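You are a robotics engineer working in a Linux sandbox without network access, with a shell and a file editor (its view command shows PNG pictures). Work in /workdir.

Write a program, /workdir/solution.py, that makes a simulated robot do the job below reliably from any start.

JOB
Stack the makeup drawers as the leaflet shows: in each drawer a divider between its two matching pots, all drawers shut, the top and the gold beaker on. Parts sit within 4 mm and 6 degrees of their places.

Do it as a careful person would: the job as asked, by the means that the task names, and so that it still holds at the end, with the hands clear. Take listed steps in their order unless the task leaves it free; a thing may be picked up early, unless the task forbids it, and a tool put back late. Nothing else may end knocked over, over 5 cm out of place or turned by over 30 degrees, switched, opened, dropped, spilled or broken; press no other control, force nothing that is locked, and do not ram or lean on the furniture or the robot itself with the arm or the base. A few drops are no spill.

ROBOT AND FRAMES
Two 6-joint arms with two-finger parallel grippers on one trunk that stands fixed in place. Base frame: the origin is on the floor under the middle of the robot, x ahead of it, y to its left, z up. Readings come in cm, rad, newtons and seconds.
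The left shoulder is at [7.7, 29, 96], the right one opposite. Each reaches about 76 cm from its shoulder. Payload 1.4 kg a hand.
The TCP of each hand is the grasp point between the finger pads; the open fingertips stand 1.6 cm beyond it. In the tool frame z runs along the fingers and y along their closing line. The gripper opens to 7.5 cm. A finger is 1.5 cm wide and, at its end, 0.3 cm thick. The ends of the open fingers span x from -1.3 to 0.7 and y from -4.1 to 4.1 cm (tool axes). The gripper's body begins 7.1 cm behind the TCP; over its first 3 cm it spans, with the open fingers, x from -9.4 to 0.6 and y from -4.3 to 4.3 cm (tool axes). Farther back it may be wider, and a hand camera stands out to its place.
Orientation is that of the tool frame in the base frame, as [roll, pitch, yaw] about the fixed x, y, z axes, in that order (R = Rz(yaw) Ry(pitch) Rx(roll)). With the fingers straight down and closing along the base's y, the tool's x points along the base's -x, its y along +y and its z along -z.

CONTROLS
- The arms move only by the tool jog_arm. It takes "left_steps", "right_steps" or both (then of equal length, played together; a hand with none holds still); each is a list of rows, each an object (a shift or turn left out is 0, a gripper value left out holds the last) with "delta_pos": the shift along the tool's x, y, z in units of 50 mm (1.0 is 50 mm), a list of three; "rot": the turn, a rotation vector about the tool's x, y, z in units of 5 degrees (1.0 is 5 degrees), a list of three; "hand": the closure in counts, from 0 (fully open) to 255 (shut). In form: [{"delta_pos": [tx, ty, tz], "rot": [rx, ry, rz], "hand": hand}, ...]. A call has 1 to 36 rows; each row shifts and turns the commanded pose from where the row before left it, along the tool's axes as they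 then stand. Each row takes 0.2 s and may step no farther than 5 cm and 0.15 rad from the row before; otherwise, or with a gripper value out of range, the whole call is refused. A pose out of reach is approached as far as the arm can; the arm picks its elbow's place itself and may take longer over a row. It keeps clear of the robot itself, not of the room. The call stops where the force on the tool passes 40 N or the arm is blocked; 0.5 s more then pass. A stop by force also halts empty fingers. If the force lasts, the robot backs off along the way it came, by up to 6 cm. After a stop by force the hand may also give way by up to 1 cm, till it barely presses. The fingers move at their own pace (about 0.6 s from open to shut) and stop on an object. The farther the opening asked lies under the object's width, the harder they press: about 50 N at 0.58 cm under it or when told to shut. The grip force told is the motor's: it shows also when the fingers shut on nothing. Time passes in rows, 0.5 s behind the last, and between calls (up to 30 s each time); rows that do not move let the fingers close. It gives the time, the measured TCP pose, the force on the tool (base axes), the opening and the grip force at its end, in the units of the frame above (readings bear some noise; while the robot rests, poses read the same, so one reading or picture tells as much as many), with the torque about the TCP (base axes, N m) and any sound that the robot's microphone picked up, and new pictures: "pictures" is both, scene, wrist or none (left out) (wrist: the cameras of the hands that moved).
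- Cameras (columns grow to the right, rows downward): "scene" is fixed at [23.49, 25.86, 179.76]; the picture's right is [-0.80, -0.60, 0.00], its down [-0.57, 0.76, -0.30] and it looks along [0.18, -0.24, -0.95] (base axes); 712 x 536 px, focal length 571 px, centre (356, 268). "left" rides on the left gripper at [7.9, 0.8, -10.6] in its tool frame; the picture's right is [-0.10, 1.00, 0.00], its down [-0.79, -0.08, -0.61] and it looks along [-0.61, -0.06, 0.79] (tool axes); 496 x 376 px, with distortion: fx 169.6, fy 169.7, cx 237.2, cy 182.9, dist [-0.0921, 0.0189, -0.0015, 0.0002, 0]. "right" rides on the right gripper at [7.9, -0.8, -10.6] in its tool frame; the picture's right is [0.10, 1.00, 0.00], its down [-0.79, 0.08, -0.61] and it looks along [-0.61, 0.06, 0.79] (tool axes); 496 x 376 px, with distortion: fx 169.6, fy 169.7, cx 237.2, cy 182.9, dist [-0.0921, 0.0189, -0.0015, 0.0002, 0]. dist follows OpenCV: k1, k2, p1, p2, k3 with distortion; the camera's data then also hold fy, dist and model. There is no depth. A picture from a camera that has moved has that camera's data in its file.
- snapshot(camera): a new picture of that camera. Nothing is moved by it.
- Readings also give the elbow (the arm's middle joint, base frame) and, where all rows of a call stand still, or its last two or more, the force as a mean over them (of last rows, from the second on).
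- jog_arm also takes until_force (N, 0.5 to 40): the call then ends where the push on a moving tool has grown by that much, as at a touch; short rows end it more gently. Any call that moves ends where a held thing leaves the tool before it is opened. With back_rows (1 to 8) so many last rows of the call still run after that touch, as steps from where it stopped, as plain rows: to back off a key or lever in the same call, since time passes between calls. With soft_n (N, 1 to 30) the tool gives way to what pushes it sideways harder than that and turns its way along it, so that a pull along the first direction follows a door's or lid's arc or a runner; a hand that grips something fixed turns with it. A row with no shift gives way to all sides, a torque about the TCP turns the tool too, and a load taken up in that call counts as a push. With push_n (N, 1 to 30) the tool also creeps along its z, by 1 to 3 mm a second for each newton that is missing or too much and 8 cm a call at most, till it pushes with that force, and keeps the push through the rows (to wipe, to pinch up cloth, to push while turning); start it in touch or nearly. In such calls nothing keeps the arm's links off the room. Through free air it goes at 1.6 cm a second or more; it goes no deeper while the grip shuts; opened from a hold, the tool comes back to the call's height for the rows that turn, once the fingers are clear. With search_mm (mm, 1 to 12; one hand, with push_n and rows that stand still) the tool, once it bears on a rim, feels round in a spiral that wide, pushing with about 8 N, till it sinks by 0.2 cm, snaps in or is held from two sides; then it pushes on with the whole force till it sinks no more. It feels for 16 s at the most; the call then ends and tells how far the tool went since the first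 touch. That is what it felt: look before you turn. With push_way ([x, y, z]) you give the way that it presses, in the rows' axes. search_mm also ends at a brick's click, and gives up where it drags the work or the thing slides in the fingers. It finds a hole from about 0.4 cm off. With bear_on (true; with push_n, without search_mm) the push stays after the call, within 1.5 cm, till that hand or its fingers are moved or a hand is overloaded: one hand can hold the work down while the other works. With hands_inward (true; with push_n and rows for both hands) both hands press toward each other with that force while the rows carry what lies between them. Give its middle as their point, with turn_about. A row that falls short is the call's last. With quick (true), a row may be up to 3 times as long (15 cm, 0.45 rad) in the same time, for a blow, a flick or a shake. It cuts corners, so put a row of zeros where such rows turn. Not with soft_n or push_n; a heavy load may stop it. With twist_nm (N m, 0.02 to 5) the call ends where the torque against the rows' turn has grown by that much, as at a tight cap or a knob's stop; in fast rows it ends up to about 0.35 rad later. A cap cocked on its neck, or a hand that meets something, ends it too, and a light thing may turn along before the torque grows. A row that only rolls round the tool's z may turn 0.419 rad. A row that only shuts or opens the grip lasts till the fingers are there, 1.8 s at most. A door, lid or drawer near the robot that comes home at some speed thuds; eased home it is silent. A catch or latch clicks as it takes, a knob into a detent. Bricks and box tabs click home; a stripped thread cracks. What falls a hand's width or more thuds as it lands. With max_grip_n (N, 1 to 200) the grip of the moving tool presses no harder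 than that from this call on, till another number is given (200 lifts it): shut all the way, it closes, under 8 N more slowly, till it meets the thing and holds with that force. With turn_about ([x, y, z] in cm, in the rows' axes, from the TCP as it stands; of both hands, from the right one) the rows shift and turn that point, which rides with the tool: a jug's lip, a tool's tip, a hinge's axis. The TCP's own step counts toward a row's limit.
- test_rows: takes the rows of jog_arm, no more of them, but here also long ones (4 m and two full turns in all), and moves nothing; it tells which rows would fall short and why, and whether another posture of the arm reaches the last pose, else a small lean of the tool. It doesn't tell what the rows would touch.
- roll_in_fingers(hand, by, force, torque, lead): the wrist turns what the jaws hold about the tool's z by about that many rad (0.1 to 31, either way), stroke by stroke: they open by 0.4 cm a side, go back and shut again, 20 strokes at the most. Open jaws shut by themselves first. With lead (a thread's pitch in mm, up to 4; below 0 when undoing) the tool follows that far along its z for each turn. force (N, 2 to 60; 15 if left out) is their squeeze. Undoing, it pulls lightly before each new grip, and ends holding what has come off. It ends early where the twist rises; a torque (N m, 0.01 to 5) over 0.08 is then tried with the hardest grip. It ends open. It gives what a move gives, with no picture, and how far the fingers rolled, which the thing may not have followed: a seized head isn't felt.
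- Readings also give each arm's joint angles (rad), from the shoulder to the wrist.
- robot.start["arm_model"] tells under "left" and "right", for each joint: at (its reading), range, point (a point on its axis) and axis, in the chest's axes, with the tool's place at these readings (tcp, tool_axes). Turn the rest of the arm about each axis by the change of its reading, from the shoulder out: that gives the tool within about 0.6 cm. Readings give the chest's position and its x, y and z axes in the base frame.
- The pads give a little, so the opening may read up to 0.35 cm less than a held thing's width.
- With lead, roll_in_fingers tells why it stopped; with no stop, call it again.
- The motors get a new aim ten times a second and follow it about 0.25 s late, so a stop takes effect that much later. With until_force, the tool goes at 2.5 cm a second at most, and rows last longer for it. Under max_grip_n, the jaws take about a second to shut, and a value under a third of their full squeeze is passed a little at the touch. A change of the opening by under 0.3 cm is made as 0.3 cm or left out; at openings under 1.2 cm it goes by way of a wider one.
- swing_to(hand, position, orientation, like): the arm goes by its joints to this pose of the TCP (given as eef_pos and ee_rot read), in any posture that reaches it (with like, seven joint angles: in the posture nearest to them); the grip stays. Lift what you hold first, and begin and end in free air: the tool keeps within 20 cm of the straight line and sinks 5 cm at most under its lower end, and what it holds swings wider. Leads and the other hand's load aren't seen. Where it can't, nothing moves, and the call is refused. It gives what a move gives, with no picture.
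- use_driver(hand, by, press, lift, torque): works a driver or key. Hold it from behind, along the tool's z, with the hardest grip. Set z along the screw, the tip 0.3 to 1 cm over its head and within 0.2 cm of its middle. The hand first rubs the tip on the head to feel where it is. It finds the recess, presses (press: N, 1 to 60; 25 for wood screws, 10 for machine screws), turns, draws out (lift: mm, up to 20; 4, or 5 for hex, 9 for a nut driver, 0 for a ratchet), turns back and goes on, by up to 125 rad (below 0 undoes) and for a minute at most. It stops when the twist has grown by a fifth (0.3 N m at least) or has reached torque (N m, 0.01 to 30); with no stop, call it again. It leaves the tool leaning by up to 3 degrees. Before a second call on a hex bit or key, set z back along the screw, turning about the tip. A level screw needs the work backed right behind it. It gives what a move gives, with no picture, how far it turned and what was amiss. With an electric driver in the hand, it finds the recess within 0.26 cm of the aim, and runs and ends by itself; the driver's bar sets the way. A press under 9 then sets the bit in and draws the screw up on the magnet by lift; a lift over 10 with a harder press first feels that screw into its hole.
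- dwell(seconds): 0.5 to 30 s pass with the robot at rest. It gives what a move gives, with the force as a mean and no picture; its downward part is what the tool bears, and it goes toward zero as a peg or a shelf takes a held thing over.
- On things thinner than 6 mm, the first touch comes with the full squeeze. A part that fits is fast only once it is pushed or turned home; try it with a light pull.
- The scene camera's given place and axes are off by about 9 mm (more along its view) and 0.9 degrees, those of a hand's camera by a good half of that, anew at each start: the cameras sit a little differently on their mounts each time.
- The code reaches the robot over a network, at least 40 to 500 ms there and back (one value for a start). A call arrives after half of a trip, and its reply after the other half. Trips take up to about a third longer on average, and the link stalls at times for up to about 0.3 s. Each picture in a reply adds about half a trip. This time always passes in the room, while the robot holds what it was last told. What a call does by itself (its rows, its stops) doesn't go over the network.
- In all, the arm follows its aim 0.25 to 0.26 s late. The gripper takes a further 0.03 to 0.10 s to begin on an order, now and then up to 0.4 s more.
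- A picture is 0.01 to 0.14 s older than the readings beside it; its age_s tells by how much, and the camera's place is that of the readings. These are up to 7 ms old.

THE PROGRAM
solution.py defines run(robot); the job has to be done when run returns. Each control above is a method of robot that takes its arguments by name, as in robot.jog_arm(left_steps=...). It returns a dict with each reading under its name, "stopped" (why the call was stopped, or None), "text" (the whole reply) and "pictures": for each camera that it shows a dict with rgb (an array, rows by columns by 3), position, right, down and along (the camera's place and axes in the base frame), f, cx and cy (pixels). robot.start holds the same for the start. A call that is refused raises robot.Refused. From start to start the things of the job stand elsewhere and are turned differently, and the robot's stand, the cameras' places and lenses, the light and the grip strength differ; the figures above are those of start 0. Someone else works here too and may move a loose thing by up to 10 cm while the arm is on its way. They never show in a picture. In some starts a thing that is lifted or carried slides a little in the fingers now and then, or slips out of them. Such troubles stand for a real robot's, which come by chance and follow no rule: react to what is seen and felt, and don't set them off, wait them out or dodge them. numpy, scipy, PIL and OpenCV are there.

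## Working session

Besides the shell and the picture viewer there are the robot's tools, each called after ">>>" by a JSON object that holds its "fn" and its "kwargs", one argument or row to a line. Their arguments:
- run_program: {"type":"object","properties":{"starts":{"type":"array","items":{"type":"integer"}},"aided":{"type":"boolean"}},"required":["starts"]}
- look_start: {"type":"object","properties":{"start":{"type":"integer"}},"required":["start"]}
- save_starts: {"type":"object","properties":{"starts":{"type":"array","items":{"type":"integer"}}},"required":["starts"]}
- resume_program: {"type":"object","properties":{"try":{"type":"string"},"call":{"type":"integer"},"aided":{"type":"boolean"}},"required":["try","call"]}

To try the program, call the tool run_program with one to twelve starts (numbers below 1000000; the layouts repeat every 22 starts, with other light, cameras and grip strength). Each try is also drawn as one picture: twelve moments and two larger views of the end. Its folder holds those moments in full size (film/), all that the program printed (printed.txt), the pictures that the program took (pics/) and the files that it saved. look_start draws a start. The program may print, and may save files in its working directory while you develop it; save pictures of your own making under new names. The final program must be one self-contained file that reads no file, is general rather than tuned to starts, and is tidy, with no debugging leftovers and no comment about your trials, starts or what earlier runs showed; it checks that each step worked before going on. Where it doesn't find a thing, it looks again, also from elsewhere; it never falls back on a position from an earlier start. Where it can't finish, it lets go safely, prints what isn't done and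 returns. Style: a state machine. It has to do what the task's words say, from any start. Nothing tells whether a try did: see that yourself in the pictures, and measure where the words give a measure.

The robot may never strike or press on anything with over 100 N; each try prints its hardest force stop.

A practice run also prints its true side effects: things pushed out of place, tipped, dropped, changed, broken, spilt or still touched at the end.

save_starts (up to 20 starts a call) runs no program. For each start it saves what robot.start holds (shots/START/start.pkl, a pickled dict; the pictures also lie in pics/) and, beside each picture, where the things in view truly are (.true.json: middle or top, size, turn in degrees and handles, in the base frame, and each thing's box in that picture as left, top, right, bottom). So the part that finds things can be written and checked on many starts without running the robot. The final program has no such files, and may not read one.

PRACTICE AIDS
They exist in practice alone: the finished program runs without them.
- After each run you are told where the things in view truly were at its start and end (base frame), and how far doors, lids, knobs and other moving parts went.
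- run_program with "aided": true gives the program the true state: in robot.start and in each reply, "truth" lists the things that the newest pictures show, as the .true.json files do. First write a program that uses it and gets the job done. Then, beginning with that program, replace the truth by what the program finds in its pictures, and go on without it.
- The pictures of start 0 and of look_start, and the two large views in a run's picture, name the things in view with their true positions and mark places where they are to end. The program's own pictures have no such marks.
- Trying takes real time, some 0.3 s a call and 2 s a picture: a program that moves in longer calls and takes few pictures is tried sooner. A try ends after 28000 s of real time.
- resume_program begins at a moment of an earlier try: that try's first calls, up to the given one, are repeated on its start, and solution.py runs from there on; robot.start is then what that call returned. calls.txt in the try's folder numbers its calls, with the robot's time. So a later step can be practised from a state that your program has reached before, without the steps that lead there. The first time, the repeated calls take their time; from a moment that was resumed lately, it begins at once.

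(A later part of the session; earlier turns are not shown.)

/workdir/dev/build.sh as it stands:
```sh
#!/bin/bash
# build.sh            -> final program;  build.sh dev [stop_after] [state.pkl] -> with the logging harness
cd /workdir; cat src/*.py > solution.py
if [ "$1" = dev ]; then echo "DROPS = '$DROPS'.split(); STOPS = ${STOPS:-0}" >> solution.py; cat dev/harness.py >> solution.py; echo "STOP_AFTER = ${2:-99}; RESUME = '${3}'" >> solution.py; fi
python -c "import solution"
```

```bash
cd /workdir && cat src/d_world.py
```

```text
# ---------------------------------------------------------------------------------- what is where

DRAWER_COLOURS = ('yellow', 'blue', 'pink')
TABLE_GRID = np.stack(np.meshgrid(np.arange(12, 80, 0.5), np.arange(-66, 66, 0.5), MAT_TOP), -1).reshape(-1, 3)
GRID_SHAPE = (264, 136)
MAT_SIZE = np.array([34, 88])
ARM_REACH = 70
# How far a held part may move in the tool's frame between two pictures: as a rule, and at worst.
CREEP = spread((0.05, 0.01, 0.05), np.array([0.1, 0.6, 0.1]))
SLIP = spread((0.5, 0.1, 0.5), np.array([1, 10, 1]))
LEAN = spread(0, np.array([0, 5, 0]))
NO_MATCH = 0.08
GOOD_MATCH = 0.22
SURE_MATCH = 0.3
CLEAR_MATCH = 0.42
NEAR = 36
KNOB_AND_SIDES = np.array([patch(np.r_[-0.25, 0, 0.25] + x, (-5.2, -5, -4.8), 1.65) for x in (0, -1.3, 1.3)])
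DRAWN_OUT = covariance(spread((0, 0.8, 0), 0))
MODEL_ERROR = covariance(spread(0.015, 0.1))
# How far off the tower may be, once an edge of one of its walls has been taken for the next one.
MISTAKEN = spread((0.8, 0.8, 0.25), np.array([0.5, 0.5, 2]))


class Part:
    """A part of the job. Its pose is kept relative to its holder: an arm, the tower's base or the room."""

    def __init__(self, kind, colour, estimate):
        self.kind, self.colour, self.shape, self.estimate = kind, colour, SHAPES[kind], estimate
        self.name = f'{colour} {kind}'
        self.patches = [(colour if name == 'own' else name, points) for name, points in self.shape.patches.items()]
        self.slot = estimate.add(np.zeros(6))
        self.holder = self.rest = self.fell_from = None
        self.facing = self.merit = 0.0
        self.seated, self.mirages = False, []

    @property
    def found(self):
        return self.rest is not None

    @property
    def loose(self):
        return not self.holder and not self.seated

    @property
    def doubtful(self):
        """Whether it is loose, and no near picture shows it clearly."""
        return self.loose and self.merit < CLEAR_MATCH

    @property
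    def relative(self):
        return self.rest @ from_twist(self.estimate.mean[self.slot])

    @property
    def pose(self):
        return self.locate()[0]

    def locate(self):
        T, jacobian = self.holder.locate() if self.holder else (np.eye(4), np.zeros((6, len(self.estimate.mean))))
        T = T @ self.relative
        jacobian[:, self.slot] = adjoint(T)
        return T, jacobian

    def put(self, T, sd, holder=None):
        self.holder, self.rest = holder, inverse(holder.locate()[0]) @ T if holder else T
        self.estimate.reset(self.slot, sd)

    def forget(self):
        self.holder, self.rest, self.merit = None, None, 0.0

    def lose_sight(self):
        """Forgets a part on the table. One that was on the tower is suspected there, in any attitude."""
        if self.holder:
            self.fell_from, self.merit = self.pose, 0.0
            self.put(self.pose, spread(0.5, 4))
        else:
            self.forget()

    def doubt(self, sd, frame=np.eye(4)):
        """Allows for an unseen move, with standard deviations in a frame on the part."""
        self.estimate.fade(self.slot, 1, covariance(sd, frame))

    def relabel(self, angle):
        """Turns the part's own axes about its upright."""
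        self.rest = self.rest @ pose(spin(Z, angle))
        self.estimate.remap(self.slot, adjoint(pose(spin(Z, -angle))))

    def turn_round(self):
        self.facing *= -1
        self.relabel(np.pi)


class World:
    """The parts, and how pictures improve what is known of them and of the cameras."""

    def __init__(self, robot):
        self.robot, self.estimate = robot, Filter()
        self.arms = [Arm(robot, side, self.estimate) for side in ('left', 'right')]
        self.scene_slot = self.estimate.add(spread((0.9, 0.9, 1.5), 0.9))
        self.casts = {camera: [] for camera in ('scene', 'left', 'right')}
        self.scene_told = self.view(robot.start, 'scene').told
        self.mat_rays = np.zeros((0, 3))
        kinds = [('base', 'wood'), ('top', 'wood'), ('frame', 'wood'), ('frame', 'wood')]
        kinds += [('drawer', colour) for colour in DRAWER_COLOURS] + [('beaker', 'gold')]
        kinds += [('pot', colour) for colour in DRAWER_COLOURS * 2] + [('rack', 'black')] + [('divider', 'white')] * 3
        self.parts = [Part(kind, colour, self.estimate) for kind, colour in kinds]
        self.base, self.rack = self.parts[0], self.parts[-4]

    def known(self):
        return [part for part in self.parts if part.found]

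    def view(self, reply, camera):
        return View(reply['pictures'][camera], self.casts[camera])

    def scene_camera(self):
        T = self.scene_told @ from_twist(self.estimate.mean[self.scene_slot])
        return T, self.estimate.jacobian(self.scene_slot, adjoint(T))

    # The mat

    def mat(self):
        """The pose and the size of as much of the mat as has been seen."""
        eye = self.scene_camera()[0]
        rays = self.mat_rays @ eye[:3, :3].T
        rim = eye[:2, 3] + rays[:, :2] * (MAT_TOP - eye[2, 3]) / rays[:, 2:]
        middle, size, angle = cv2.minAreaRect(rim.astype(np.float32)) if len(rim) else ((45, 0), (0, 0), 0)
        quarters = round(angle / 90)
        return pose(spin(Z, (angle - 90 * quarters) * DEG), (*middle, 0)), np.roll(size, quarters)

    def find_mat(self, view, eye, reach=np.inf):
        """Adds to the mat's outline while that is too small. It is kept as rays of the scene camera."""
        if (self.mat()[1] > 0.97 * MAT_SIZE).all():
            return
        local = carry(inverse(eye), TABLE_GRID)
        green = view.shows(local) & view.has_colour('green', local) & (length(local) < reach)
        green = cv2.morphologyEx(green.reshape(GRID_SHAPE).astype(np.uint8), cv2.MORPH_OPEN, np.ones((3, 3)))
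        _, labels, stats, _ = cv2.connectedComponentsWithStats(green)
        pieces = [i for i in range(1, len(stats)) if stats[i, 4] > max(0.05 * stats[1:, 4].max(), 200)]
        points = TABLE_GRID[np.isin(labels, pieces).ravel() & self.near_mat(TABLE_GRID, 3)]
        if len(points):
            rim = points[cv2.convexHull(points[:, :2].astype(np.float32), returnPoints=False).ravel()]
            self.mat_rays = np.vstack([self.mat_rays, carry(inverse(self.scene_camera()[0]), rim)])

    def on_mat(self, shape, T, margin):
        """Whether the whole foot of a shape stands on the mat, for one pose or for each of many."""
        mat, size = self.mat()
        return (np.abs(carry(inverse(mat) @ T, shape.foot)[..., :2]) < size / 2 - margin).all((-1, -2))

    def near_mat(self, points, margin):
        """Which points lie within a margin of the mat, or of where the unseen rest of it may be."""
        mat, size = self.mat()
        return (np.abs(carry(inverse(mat), points)[:, :2]) < np.maximum(size, MAT_SIZE) - size / 2 + margin).all(1)

    def racked(self, part, T):
        return (part.kind == 'divider' and self.rack.found
                and (np.abs((inverse(self.rack.pose) @ T)[:2, 3]) < (5, 1.5)).all())

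    def lay(self, part, T, sd, turn_sd):
        """Notes a part as standing near T: level if it is all on the mat, else perhaps over the mat's edge."""
        level, racked = self.on_mat(part.shape, T, 0.3), self.racked(part, T)
        foot = MAT_TOP + 0.4 * racked - 0.3 * (not level)
        height, tilt = (0.04, 0.25) if level else (0.3, 4)
        part.put(pose(spin(Z, yaw_of(T)), (*T[:2, 3], foot)), spread((sd, sd, height), np.r_[tilt, tilt, turn_sd]))
        part.doubt(racked * LEAN)

    # Following parts by their edges

    def in_sight(self, view, eye, part, T, points=None):
        """Which of a part's points, by default those on its edges, a camera can see if the part stands at T."""
        shape, viewpoint = part.shape, (inverse(T) @ eye)[:3, 3]
        points, seen = (shape.points, shape.edges_from(viewpoint)) if points is None else (points, True)
        seen = seen & view.shows(carry(inverse(eye) @ T, points)) & ~shape.hides(points, viewpoint, -0.02)
        for other in self.known():
            if other is not part and seen.any():
                back = inverse(other.pose)
                if length((back @ T)[:3, 3]) < 24:
                    seen[seen] = ~other.shape.hides(carry(back @ T, points[seen]), (back @ eye)[:3, 3], 0.03)
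        return seen

    def colour_share(self, view, eye, part, T):
        """How far the part shows the colours that it should have. Its own colour counts the most."""
        result = 1.0
        for (colour, points), least in zip(part.patches, (0.25,) if part.holder else (0.25, 0.45)):
            rays = (inverse(T) @ eye)[:3, 3] - points
            points = points[self.in_sight(view, eye, part, T, points + 0.05 * Z) & (rays[:, 2] > 0.3 * length(rays))]
            if len(points) > 2:
                share = view.has_colour(colour, carry(inverse(eye) @ T, points)).mean()
                result *= min(1, least + 1.5 * (1 - least) * share)
        return result

    def relation(self, camera, part):
        """The part's pose in the camera's frame, with the Jacobian and covariance of its twist."""
        (eye, eye_jacobian), (T, jacobian) = camera(), part.locate()
        jacobian = adjoint(inverse(T)) @ (jacobian - eye_jacobian)
        return inverse(eye) @ T, jacobian, self.estimate.spread_of(jacobian) + MODEL_ERROR

    def fit(self, view, eye, part, T, cov, glimpse=False):
        """Looks for the part near the pose T. Returns its twist from there, the covariance and a merit.

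        Returns None if too little of it is in sight. A glimpse counts on request, if it matches well.
        """
        shape, relative = part.shape, inverse(eye) @ T
        fewest = FEWEST_POINTS if glimpse else shape.fewest
        seen = self.in_sight(view, eye, part, T)
        if seen.sum() < fewest:
            return None
        twist = view.seek(relative, shape.points[seen], shape.directions[seen], cov)
        if length(twist) > 0.2:
            seen = self.in_sight(view, eye, part, T @ from_twist(twist))
        if seen.sum() < fewest:
            return None
        points, directions = shape.points[seen], shape.directions[seen]
        twist, after = view.refine(relative, points, directions, cov, twist)
        relative = relative @ from_twist(twist)
        merit = view.match(relative, points, directions) * self.colour_share(view, eye, part, eye @ relative)
        return (twist, after, merit) if seen.sum() >= shape.fewest or merit > SURE_MATCH else None

    def knob_evidence(self, view, eye, part, T):
        """From -1 to 1, how clearly a drawer at T shows a brass knob that stands out. 0 if that place is hidden."""
        if not self.in_sight(view, eye, part, T, np.vstack(KNOB_AND_SIDES[1:]) - 0.3 * Z).all():
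            return 0
        points = carry(inverse(eye) @ T, KNOB_AND_SIDES)
        knob, *sides = (view.tints(group).mean(0) for group in points)
        contrast = length(sides - knob).min()
        return np.clip((contrast - 0.13) / 0.1, -1, float(view.has_colour('brass', points[0]).any()))

    def front_evidence(self, view, eye, part, T, merit):
        """How much a picture speaks for the part standing at T, and not the other way round."""
        reverse = T @ pose(spin(Z, np.pi))
        if part.kind == 'drawer':
            knobs = self.knob_evidence(view, eye, part, T) - self.knob_evidence(view, eye, part, reverse)
            return 0.2 * knobs * (merit > SURE_MATCH)
        result = self.fit(view, eye, part, reverse, covariance(spread(0.1, 1)))
        return merit - result[2] if result and max(merit, result[2]) > SURE_MATCH else 0

    def follow(self, view, camera, part):
        """Improves the estimates by one part in one picture. Returns how well it matched, None if not in sight."""
        _, jacobian, cov = self.relation(camera, part)
        result = self.fit(view, camera()[0], part, part.pose, cov, glimpse=True)
        if result is None:
            return None
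        twist, after, merit = result
        if part.shape.turns == 1 and part.loose and part.facing < 0.5:
            part.facing += self.front_evidence(view, camera()[0], part, part.pose @ from_twist(twist), merit)
            if part.facing < -0.05:
                part.turn_round()
                return self.follow(view, camera, part)
        if merit > GOOD_MATCH:
            self.estimate.absorb(jacobian, cov, twist, after)
        part.merit = max(merit, part.merit - 0.1) if merit > GOOD_MATCH else merit
        return merit

    def joint_edges(self, view, eye, parts, anchor):
        """The edge points that are in sight on these parts, and their directions, in the frame of an anchor."""
        sight = [(inverse(anchor.pose) @ part.pose, part.shape, self.in_sight(view, eye, part, part.pose))
                 for part in parts]
        return (np.vstack([carry(T, shape.points[seen]) for T, shape, seen in sight]),
                np.vstack([shape.directions[seen] @ T[:3, :3].T for T, shape, seen in sight]))

    def align(self, view, camera):
        """Roughly corrects a camera's pose by all standing parts at once."""
        eye = camera()[0]
        counts = {part: self.in_sight(view, eye, part, part.pose).sum() for part in self.known()
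                  if not isinstance(part.holder, Arm) and length(part.pose[:3, 3] - eye[:3, 3]) < 48}
        if sum(counts.values()) < 100:
            return
        anchor = max(counts, key=counts.get)
        relative, jacobian, cov = self.relation(camera, anchor)
        if np.trace(cov[:3, :3]) < 0.45 ** 2:
            return
        twist = view.seek(relative, *self.joint_edges(view, eye, counts, anchor), cov)
        after = np.linalg.inv(np.linalg.inv(cov) + np.diag(spread(0.25, 0.8) ** -2))
        self.estimate.absorb(jacobian, cov, twist, after)

    def hand_view(self, arm, reply):
        """The picture of an arm's camera, with the gripper left out."""
        view = self.view(reply, arm.side)
        to_eye = inverse(arm.camera()[0]) @ arm.tool
        for piece in (FINGER[:2], FINGER[1:]):
            for finger in fingers(piece.reshape(-1, 3), arm.opening):
                view.cover(carry(to_eye, finger))
        view.cover(carry(to_eye, np.array([(x, y, z) for x, y in oblong(3.2, 6.2, (-2.2, 0)) for z in (-5.4, -16)])))
        return view

    def find_fingers(self, arm, reply):
        """Measures where the camera sits on the gripper by the outline of the open fingers."""
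        view = self.view(reply, arm.side)
        share = np.linspace(0.03, 0.97, 14)[:, None, None]
        starts, ends = FINGER[[0, 0, 1, 1], [1, 3, 1, 3]], FINGER[[1, 1, 2, 2], [1, 3, 1, 3]]
        points = fingers((starts + (ends - starts) * share).reshape(-1, 3), arm.opening).reshape(-1, 3)
        directions = fingers(np.tile(ends - starts, (len(share), 1)), 0).reshape(-1, 3)
        directions /= length(directions)[:, None]
        (eye, eye_jacobian), (tool, jacobian) = arm.camera(), arm.locate()
        jacobian = adjoint(inverse(tool)) @ (jacobian - eye_jacobian)
        cov, relative = self.estimate.spread_of(jacobian) + covariance(spread(0.04, 0.01)), inverse(eye) @ tool
        twist, after = view.refine(relative, points, directions, cov, view.seek(relative, points, directions, cov))
        self.estimate.absorb(jacobian, cov, twist, after)

    def observe(self, view, camera):
        """Follows all parts that a picture shows, the nearest first. Returns how well each matched."""
        self.align(view, camera)
        eye = camera()[0][:3, 3]
        near = sorted(self.known(), key=lambda part: length(part.pose[:3, 3] - eye) - part.shape.size[0])
        merits = {part: self.follow(view, camera, part) for part in near if length(part.pose[:3, 3] - eye) < NEAR}
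        self.drop_doubles()
        return merits

    def drop_doubles(self):
        """Forgets the less certain of two loose parts that are thought to be in one place."""
        loose = sorted((part for part in self.known() if part.loose), key=lambda part: part.merit)
        for weak, strong in itertools.combinations(loose, 2):
            if weak.found and weak.colour == strong.colour and length((weak.pose - strong.pose)[:3, 3]) < 3:
                weak.forget()

    def look(self, arm, reply, afresh):
        """Takes in the picture that came with a move. Returns it, and how well each part matched.

        On request the tower is also searched for afresh, a little around where it is thought to be.
        """
        view, held = self.hand_view(arm, reply), arm.held
        if held:
            held.doubt(CREEP, inverse(held.relative))
        if held and held.kind == 'divider':
            self.check_divider(view, arm.camera()[0], held)
        merits = self.observe(view, arm.camera)
        if afresh and self.base.seated and self.base in merits and self.check_tower(view, arm):
            merits = self.observe(view, arm.camera)
        if held and not self.shows_little(held) and (merits[held] or 0) < CLEAR_MATCH:
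            self.check_load(view, arm.camera, held, merits[held] or 0)
        for part, merit in merits.items():
            if part.kind == 'drawer' and part.seated and merit is not None and merit < CLEAR_MATCH:
                self.check_drawer(view, arm.camera, part, merit)
        return view, merits

    def check_tower(self, view, arm):
        """Notes the tower as standing elsewhere before an arm, and tells so, if it matches clearly better there."""
        eye, base, rest, wide = arm.camera()[0], self.base, self.base.rest, covariance(MISTAKEN)
        tower, relative = [part for part in self.known() if part.seated], inverse(eye) @ base.pose
        here = self.joint_edges(view, eye, tower, base)
        if len(here[0]) < 2 * FEWEST_POINTS:
            return False
        twist = view.seek(relative, *here, wide)
        base.rest = rest @ from_twist(twist)
        there = self.joint_edges(view, eye, tower, base)
        base.rest = rest
        if len(there[0]) < max(2 * FEWEST_POINTS, 0.7 * len(here[0])):
            return False
        twist = view.refine(relative, *there, wide, twist)[0]
        merit = view.match(relative @ from_twist(twist), *there)
        if length(twist[:3]) < 0.3 or merit < max(view.match(relative, *here) + 0.1, CLEAR_MATCH):
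            return False
        # The error may be the tower's or the arm's, and a part that lies loose on the tower may not share it.
        base.doubt(MISTAKEN * (1, 1, 0, 0, 0, 1))
        self.estimate.fade(arm.foot_slot, 1, covariance(MISTAKEN * (1, 1, 1, 0, 0, 0)))
        for part in self.known():
            if part.holder is base and not part.seated:
                part.doubt(MISTAKEN)
        _, jacobian, cov = self.relation(arm.camera, base)
        self.estimate.absorb(jacobian, cov, *view.refine(relative, *there, cov, twist))
        return True

    def shows_little(self, load):
        """Whether a held part shows too little outline to tell a slide by, as a pot does once it is in a drawer."""
        drawers = [(part.shape, part.pose) for part in self.known() if part.kind == 'drawer']
        sunk = overlap(carry(load.pose, load.shape.foot), drawers, 1.2) > 1
        return load.kind == 'divider' or load.kind == 'pot' and sunk

    def check_load(self, view, camera, part, merit):
        """Notes a held part as having slid in the fingers, as long as the picture matches clearly better that way."""
        for _ in range(3):
            slide = covariance(SLIP, inverse(part.relative))
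            result = self.fit(view, camera()[0], part, part.pose, self.relation(camera, part)[2] + slide, glimpse=True)
            slid = result and result[2] > max(merit + 0.1, GOOD_MATCH)
            if slid or merit < GOOD_MATCH:
                part.doubt(SLIP, inverse(part.relative))
            if not slid:
                return
            self.estimate.absorb(*self.relation(camera, part)[1:], *result[:2])
            merit = result[2]

    def check_divider(self, view, eye, divider):
        """A held divider is seen edge-on. Notes it as having slid, if its near end stops short or runs on."""
        relative = inverse(eye) @ divider.pose
        tip, drops = np.sign(inverse(relative)[1, 3]) * 3.58 * Y, np.arange(-1.3, 1.5, 0.03)
        tints = view.tints(carry(relative, tip - np.outer(drops, Z)))
        change = length(tints - np.median(tints[:10], axis=0))
        contrast = change[np.argmax(change > 0.1):][:12].max()
        drop = drops[np.argmax(change > contrast / 2)]
        if contrast > 0.22 and abs(drop) > 0.3 and self.in_sight(view, eye, divider, divider.pose, [tip] - 0.3 * Z):
            slopes = view.pixel_jacobian(relative, tip[None])[0, :, 1:3]
            slopes = slopes[:, 1] @ slopes
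            weights = slopes * np.square([0.1, 0.35])
            divider.rest = divider.rest @ shift(0, *-drop * slopes[1] * weights / (weights @ slopes))

    def check_drawer(self, view, camera, drawer, merit):
        """Notes a seated drawer as having slid, if a picture from above matches clearly better that way."""
        eye, T = camera()[0], drawer.pose
        if (eye - T)[2, 3] > 0.75 * length((eye - T)[:3, 3]):
            result = self.fit(view, eye, drawer, T, self.relation(camera, drawer)[2] + DRAWN_OUT)
            if result and abs(result[0][1]) > 0.3 and result[2] > max(merit + 0.12, CLEAR_MATCH):
                along = min(result[0][1], DRAWER_SHUT - drawer.relative[1, 3])
                drawer.put(T @ shift(y=along), spread((0.03, 0.05, 0.02), 0.2), self.base)

    # Finding parts anywhere on the table

    def free_places(self, view, eye, part):
        """The places on the table that show the part's colour and are not taken by another part."""
        tops = carry(inverse(eye), TABLE_GRID + part.shape.patches['own'][0, 2] * Z)
        coloured = (view.shows(tops) & view.has_colour(part.colour, tops)).reshape(GRID_SHAPE).astype(np.float32)
        near = cv2.blur(coloured, (5, 5)).ravel() > (0.12 if part.kind == 'divider' else 0.4)
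        places = TABLE_GRID[near & (length(tops) < 0.22 * view.focal[0] + 15)]
        places = places[np.min([length((places - arm.linkage.foot)[:, :2]) for arm in self.arms], 0) < ARM_REACH]
        # Black and white are too common around the mat to be looked for there.
        places = places[self.near_mat(places, -2 if part.colour in ('black', 'white') else 14)]
        far = length(places - eye[:3, 3]) > NEAR
        free = ~far | (length(places[:, None] - np.reshape(part.mirages, (-1, 3))) > 3).all(1)
        for other in self.known():
            if other is part or isinstance(other.holder, Arm) or {other.kind, part.kind} == {'rack', 'divider'}:
                continue
            beside = (np.abs(carry(inverse(other.pose), places)[:, :2]) > other.shape.size[:2] + 0.8).any(1)
            # Parts of one colour look alike from afar, so a near picture may take one for another.
            free &= beside | ~far & (other.doubtful and other.colour == part.colour and other.kind != part.kind)
        return places[free]

    def free_slots(self, part):
        slots = [self.rack.pose @ shift(x, 0, 0.4) for x in RACK_SLOTS if self.rack.found and part.kind == 'divider']
        others = [other for other in self.known() if other.kind == 'divider' and other is not part]
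        return [T for T in slots if all(length((other.pose - T)[:3, 3]) > 1.5 for other in others)]

    def standing_poses(self, view, eye, part):
        yaws = np.arange(0, 360 / part.shape.turns, 360 if part.shape.turns == ROUND else 7.5) * DEG
        return pose(spin(Z, yaws)[:, None], self.free_places(view, eye, part)).reshape(-1, 4, 4)

    def fallen_poses(self, view, part):
        """Random poses in which a part may have come to rest, leaning on others or lying on its side."""
        shape, count = part.shape, 40000
        xs, ys, tilts, yaws = view.random.normal(size=(4, count))
        lying = view.random.random(count) < (1 if shape.turns == ROUND else 0.4)
        yaws = yaw_of(part.fell_from) + yaws * np.where(lying, 180 if shape.turns == ROUND else 20, 12) * DEG
        axes = np.where(lying, 0, view.random.uniform(0, 2 * np.pi, count))
        tilts = np.where(lying, np.sign(tilts) * 90, 20 * tilts) * DEG
        poses = pose(spin(Z, yaws + axes) @ spin(X, tilts) @ spin(Z, -axes),
                     part.fell_from[:3, 3] + np.c_[xs, ys, 0 * xs] * np.c_[2.5 + 4 * lying])
        others = [(other.shape, other.pose) for other in self.known()
                  if other is not part and length((other.pose - part.fell_from)[:2, 3]) < 20]
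        hull = np.vstack([shape.underside, shape.foot + shape.size[2] * Z])
        return raised(poses, overlap(carry(poses, hull), others, 0.5))

    def guesses(self, view, eye, part, poses, lowest):
        """The few of the poses at which the picture shows the part's colours, and its edges above some height."""
        shape, to_eye = part.shape, inverse(eye)
        shares = [view.has_colour(colour, carry(to_eye @ poses, points)).mean(-1) for colour, points in part.patches]
        order = np.argsort(-sum(shares))
        order = order[shares[0][order] > 0.5][:8000]
        poses, share = poses[order], sum(shares)[order]
        upper = np.flatnonzero(shape.points[:, 2] >= lowest - 0.01)
        upper = upper[::len(upper) // 70 + 1]
        points = carry(to_eye @ poses, shape.points[upper])
        bins = view.edge_bins(points, shape.directions[upper] @ np.swapaxes((to_eye @ poses)[:, :3, :3], 1, 2))
        poses = poses[np.argsort(-view.edge_score(points, bins, 2.5) - 0.4 * share)]
        best = []
        while len(poses) and len(best) < 8:
            best.append(poses[0])
            poses = poses[(length(poses[:, :3, 3] - poses[0, :3, 3]) > 2) | (poses[:, :3, 0] @ poses[0, :3, 0] < 0.8)]
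        return best

    def best_match(self, view, eye, part, guesses, doubt=None):
        results = [(0, None)]
        for T in guesses:
            tilt = 1 if self.on_mat(part.shape, T, 0.3) else 4
            usual = spread((0.35, 0.35, 0.6), np.r_[tilt, tilt, 4]) + self.racked(part, T) * LEAN
            result = self.fit(view, eye, part, T, covariance(usual if doubt is None else doubt))
            if result:
                results.append((result[2], T @ from_twist(result[0])))
        return max(results, key=lambda result: result[0])

    def match_standing(self, view, eye, part):
        """The part's best match upright on the table. The rack counts as full until a divider has been found."""
        if part is self.rack and not any(other.kind == 'divider' for other in self.known()):
            part.shape = FULL_RACK
        poses, top = self.standing_poses(view, eye, part), part.shape.patches['own'][0, 2]
        result = self.best_match(view, eye, part, self.guesses(view, eye, part, poses, top))
        part.shape = SHAPES[part.kind]
        return result

    def match_fallen(self, view, eye, part):
        """The part's best match in any attitude near where it left the hand, if it did."""
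        if part.fell_from is None or length((part.fell_from - eye)[:3, 3]) > NEAR:
            return 0, None
        guesses = self.guesses(view, eye, part, self.fallen_poses(view, part), 0)
        return self.best_match(view, eye, part, guesses, spread(0.8, 6))

    def search(self, view, camera, part, anywhere=False):
        """Searches a picture for a part. Notes it where it matches better than where it was thought to be.

        Dividers are looked for in the rack, and anywhere else only on request.
        """
        eye, least = camera()[0], max(CLEAR_MATCH, part.merit + 0.05) if part.found else SURE_MATCH
        merit, T = self.best_match(view, eye, part, self.free_slots(part))
        if part.kind != 'divider' or anywhere and merit < least:
            least = max(least, CLEAR_MATCH * (part.kind == 'divider'))
            merit, T = self.match_standing(view, eye, part)
        fallen_match = self.match_fallen(view, eye, part)
        fallen = fallen_match[0] > max(merit + 0.05, CLEAR_MATCH - 0.05)
        if fallen:
            merit, T = fallen_match
        if merit < least or self.in_sight(view, eye, part, T).sum() < FEWEST_POINTS:
            return False
        self.note_found(view, camera, part, T, merit, fallen)
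        self.drop_doubles()
        return part.found

    def note_found(self, view, camera, part, T, merit, fallen):
        eye = camera()[0]
        seen = self.in_sight(view, eye, part, T)
        if fallen:
            part.put(T, spread(1, 5))
        else:
            self.lay(part, T, 2.5, 10)
        relative, jacobian, cov = self.relation(camera, part)
        points, directions = part.shape.points[seen], part.shape.directions[seen]
        twist, after = view.refine(relative, points, directions, cov, to_twist(inverse(part.pose) @ T))
        self.estimate.absorb(jacobian, cov, twist, after)
        # What was seen only from afar still has to be seen from near.
        part.merit = min(merit, 0.36 if length(T[:3, 3] - eye[:3, 3]) > NEAR else 1)
        part.facing = 0.5 * self.front_evidence(view, eye, part, T, merit) if part.shape.turns == 1 else 0.0
        if part.facing < 0:
            part.turn_round()
```

>>> {"fn": "save_starts", "kwargs": {
  "starts": [229,234]
}}

```text
shots/229: start.pkl, pics/000_scene.true.json, pics/000_right.true.json, pics/000_left.true.json
shots/234: start.pkl, pics/000_scene.true.json, pics/000_right.true.json, pics/000_left.true.json
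```

```bash
cd /workdir && (OUT=/workdir/tmp/rpa timeout 500 python dev/replay2.py 043_start229 /workdir/src 34 & OUT=/workdir/tmp/rpb timeout 500 python dev/replay2.py 043_start234 /workdir/src 32; wait); for d in rpa rpb; do echo == $d; grep -A7 show_ba tmp/$d/log.txt | cut -c1-200; done; grep -n "APPROACH wood base" runs/043_start229/log.txt runs/043_start234/log.txt | cut -c1-200
```

```text
== rpa
 #30 show_ba l w7.50 Fz-0 off0.1 P@g 0.0 3.2 -16.5/0.0 0.0 0.0 TRUE 0.0 3.2 -16.5 0 t0 | ba*1
APPROACH wood base at 0 cm right at [55.95 -5.   74.83] lean 0 yaw -110 grip [ 6.5  -1.08  4.51] tilt 19 cost 1.6 spot None
OUT OF STEP 31
end cpu 16 site (array([46.5, -2. ]), -105)
== rpb
 #28 show_ba l w7.51 Fz-1 off-0.0 P@g 0.0 3.2 -16.5/0.0 0.0 0.0 TRUE 0.0 3.2 -16.5 0 t0 | ba*1 fr24
APPROACH wood base at 0 cm right at [55.09 -5.88 74.84] lean 0 yaw -105 grip [0.59 3.95 4.31] tilt 37 cost 1.6 spot None
OUT OF STEP 29
end cpu 19 site (array([46.5, -4. ]), -105)
runs/043_start229/log.txt:9:APPROACH wood base at 0 cm right at [58.5  -4.46 74.83] lean 0 yaw -125 grip [0.53 3.95 4.22] tilt 46 cost 2.2 spot None
runs/043_start229/log.txt:35:APPROACH wood base at 0 cm right at [55.94 -4.86 74.81] lean 0 yaw -110 grip [ 6.5  -1.08  4.51] tilt 19 cost 1.6 spot None
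runs/043_start234/log.txt:9:APPROACH wood base at 0 cm right at [58.98 -1.96 74.83] lean 0 yaw -102 grip [ 6.5  -1.04  4.41] tilt 28 cost 2.0 spot None
runs/043_start234/log.txt:56:APPROACH wood base at 0 cm right at [48.36 -5.96 74.82] lean 0 yaw -111 grip [0.68 3.95 4.51] tilt 19 cost 0.1 spot None
runs/043_start234/log.txt:58:APPROACH wood base at 0 cm right at [55.2  -5.92 74.81] lean 0 yaw -105 grip [ 6.5  -1.08  4.51] tilt 19 cost 1.6 spot None
```

```bash
cd /workdir && dev/build.sh && cp solution.py tmp/final_c.py && rm -rf tmp/src_c && cp -r src tmp/src_c && md5sum solution.py && awk 'length>120' solution.py | wc -l && grep -nE "open\(|pickle|imread|imwrite|truth|np\.load|print\(" solution.py; grep -niE "trial|start [0-9]|earlier run|debug|TODO" solution.py; python -m pyflakes solution.py 2>&1 | head
```

```text
7cb7934724a1a6f6a18f03fba5e1f2a4  solution.py
0
2156:            print('Not done:', ', '.join(map(str, self.undone())))
python3.13: No module named pyflakes
```

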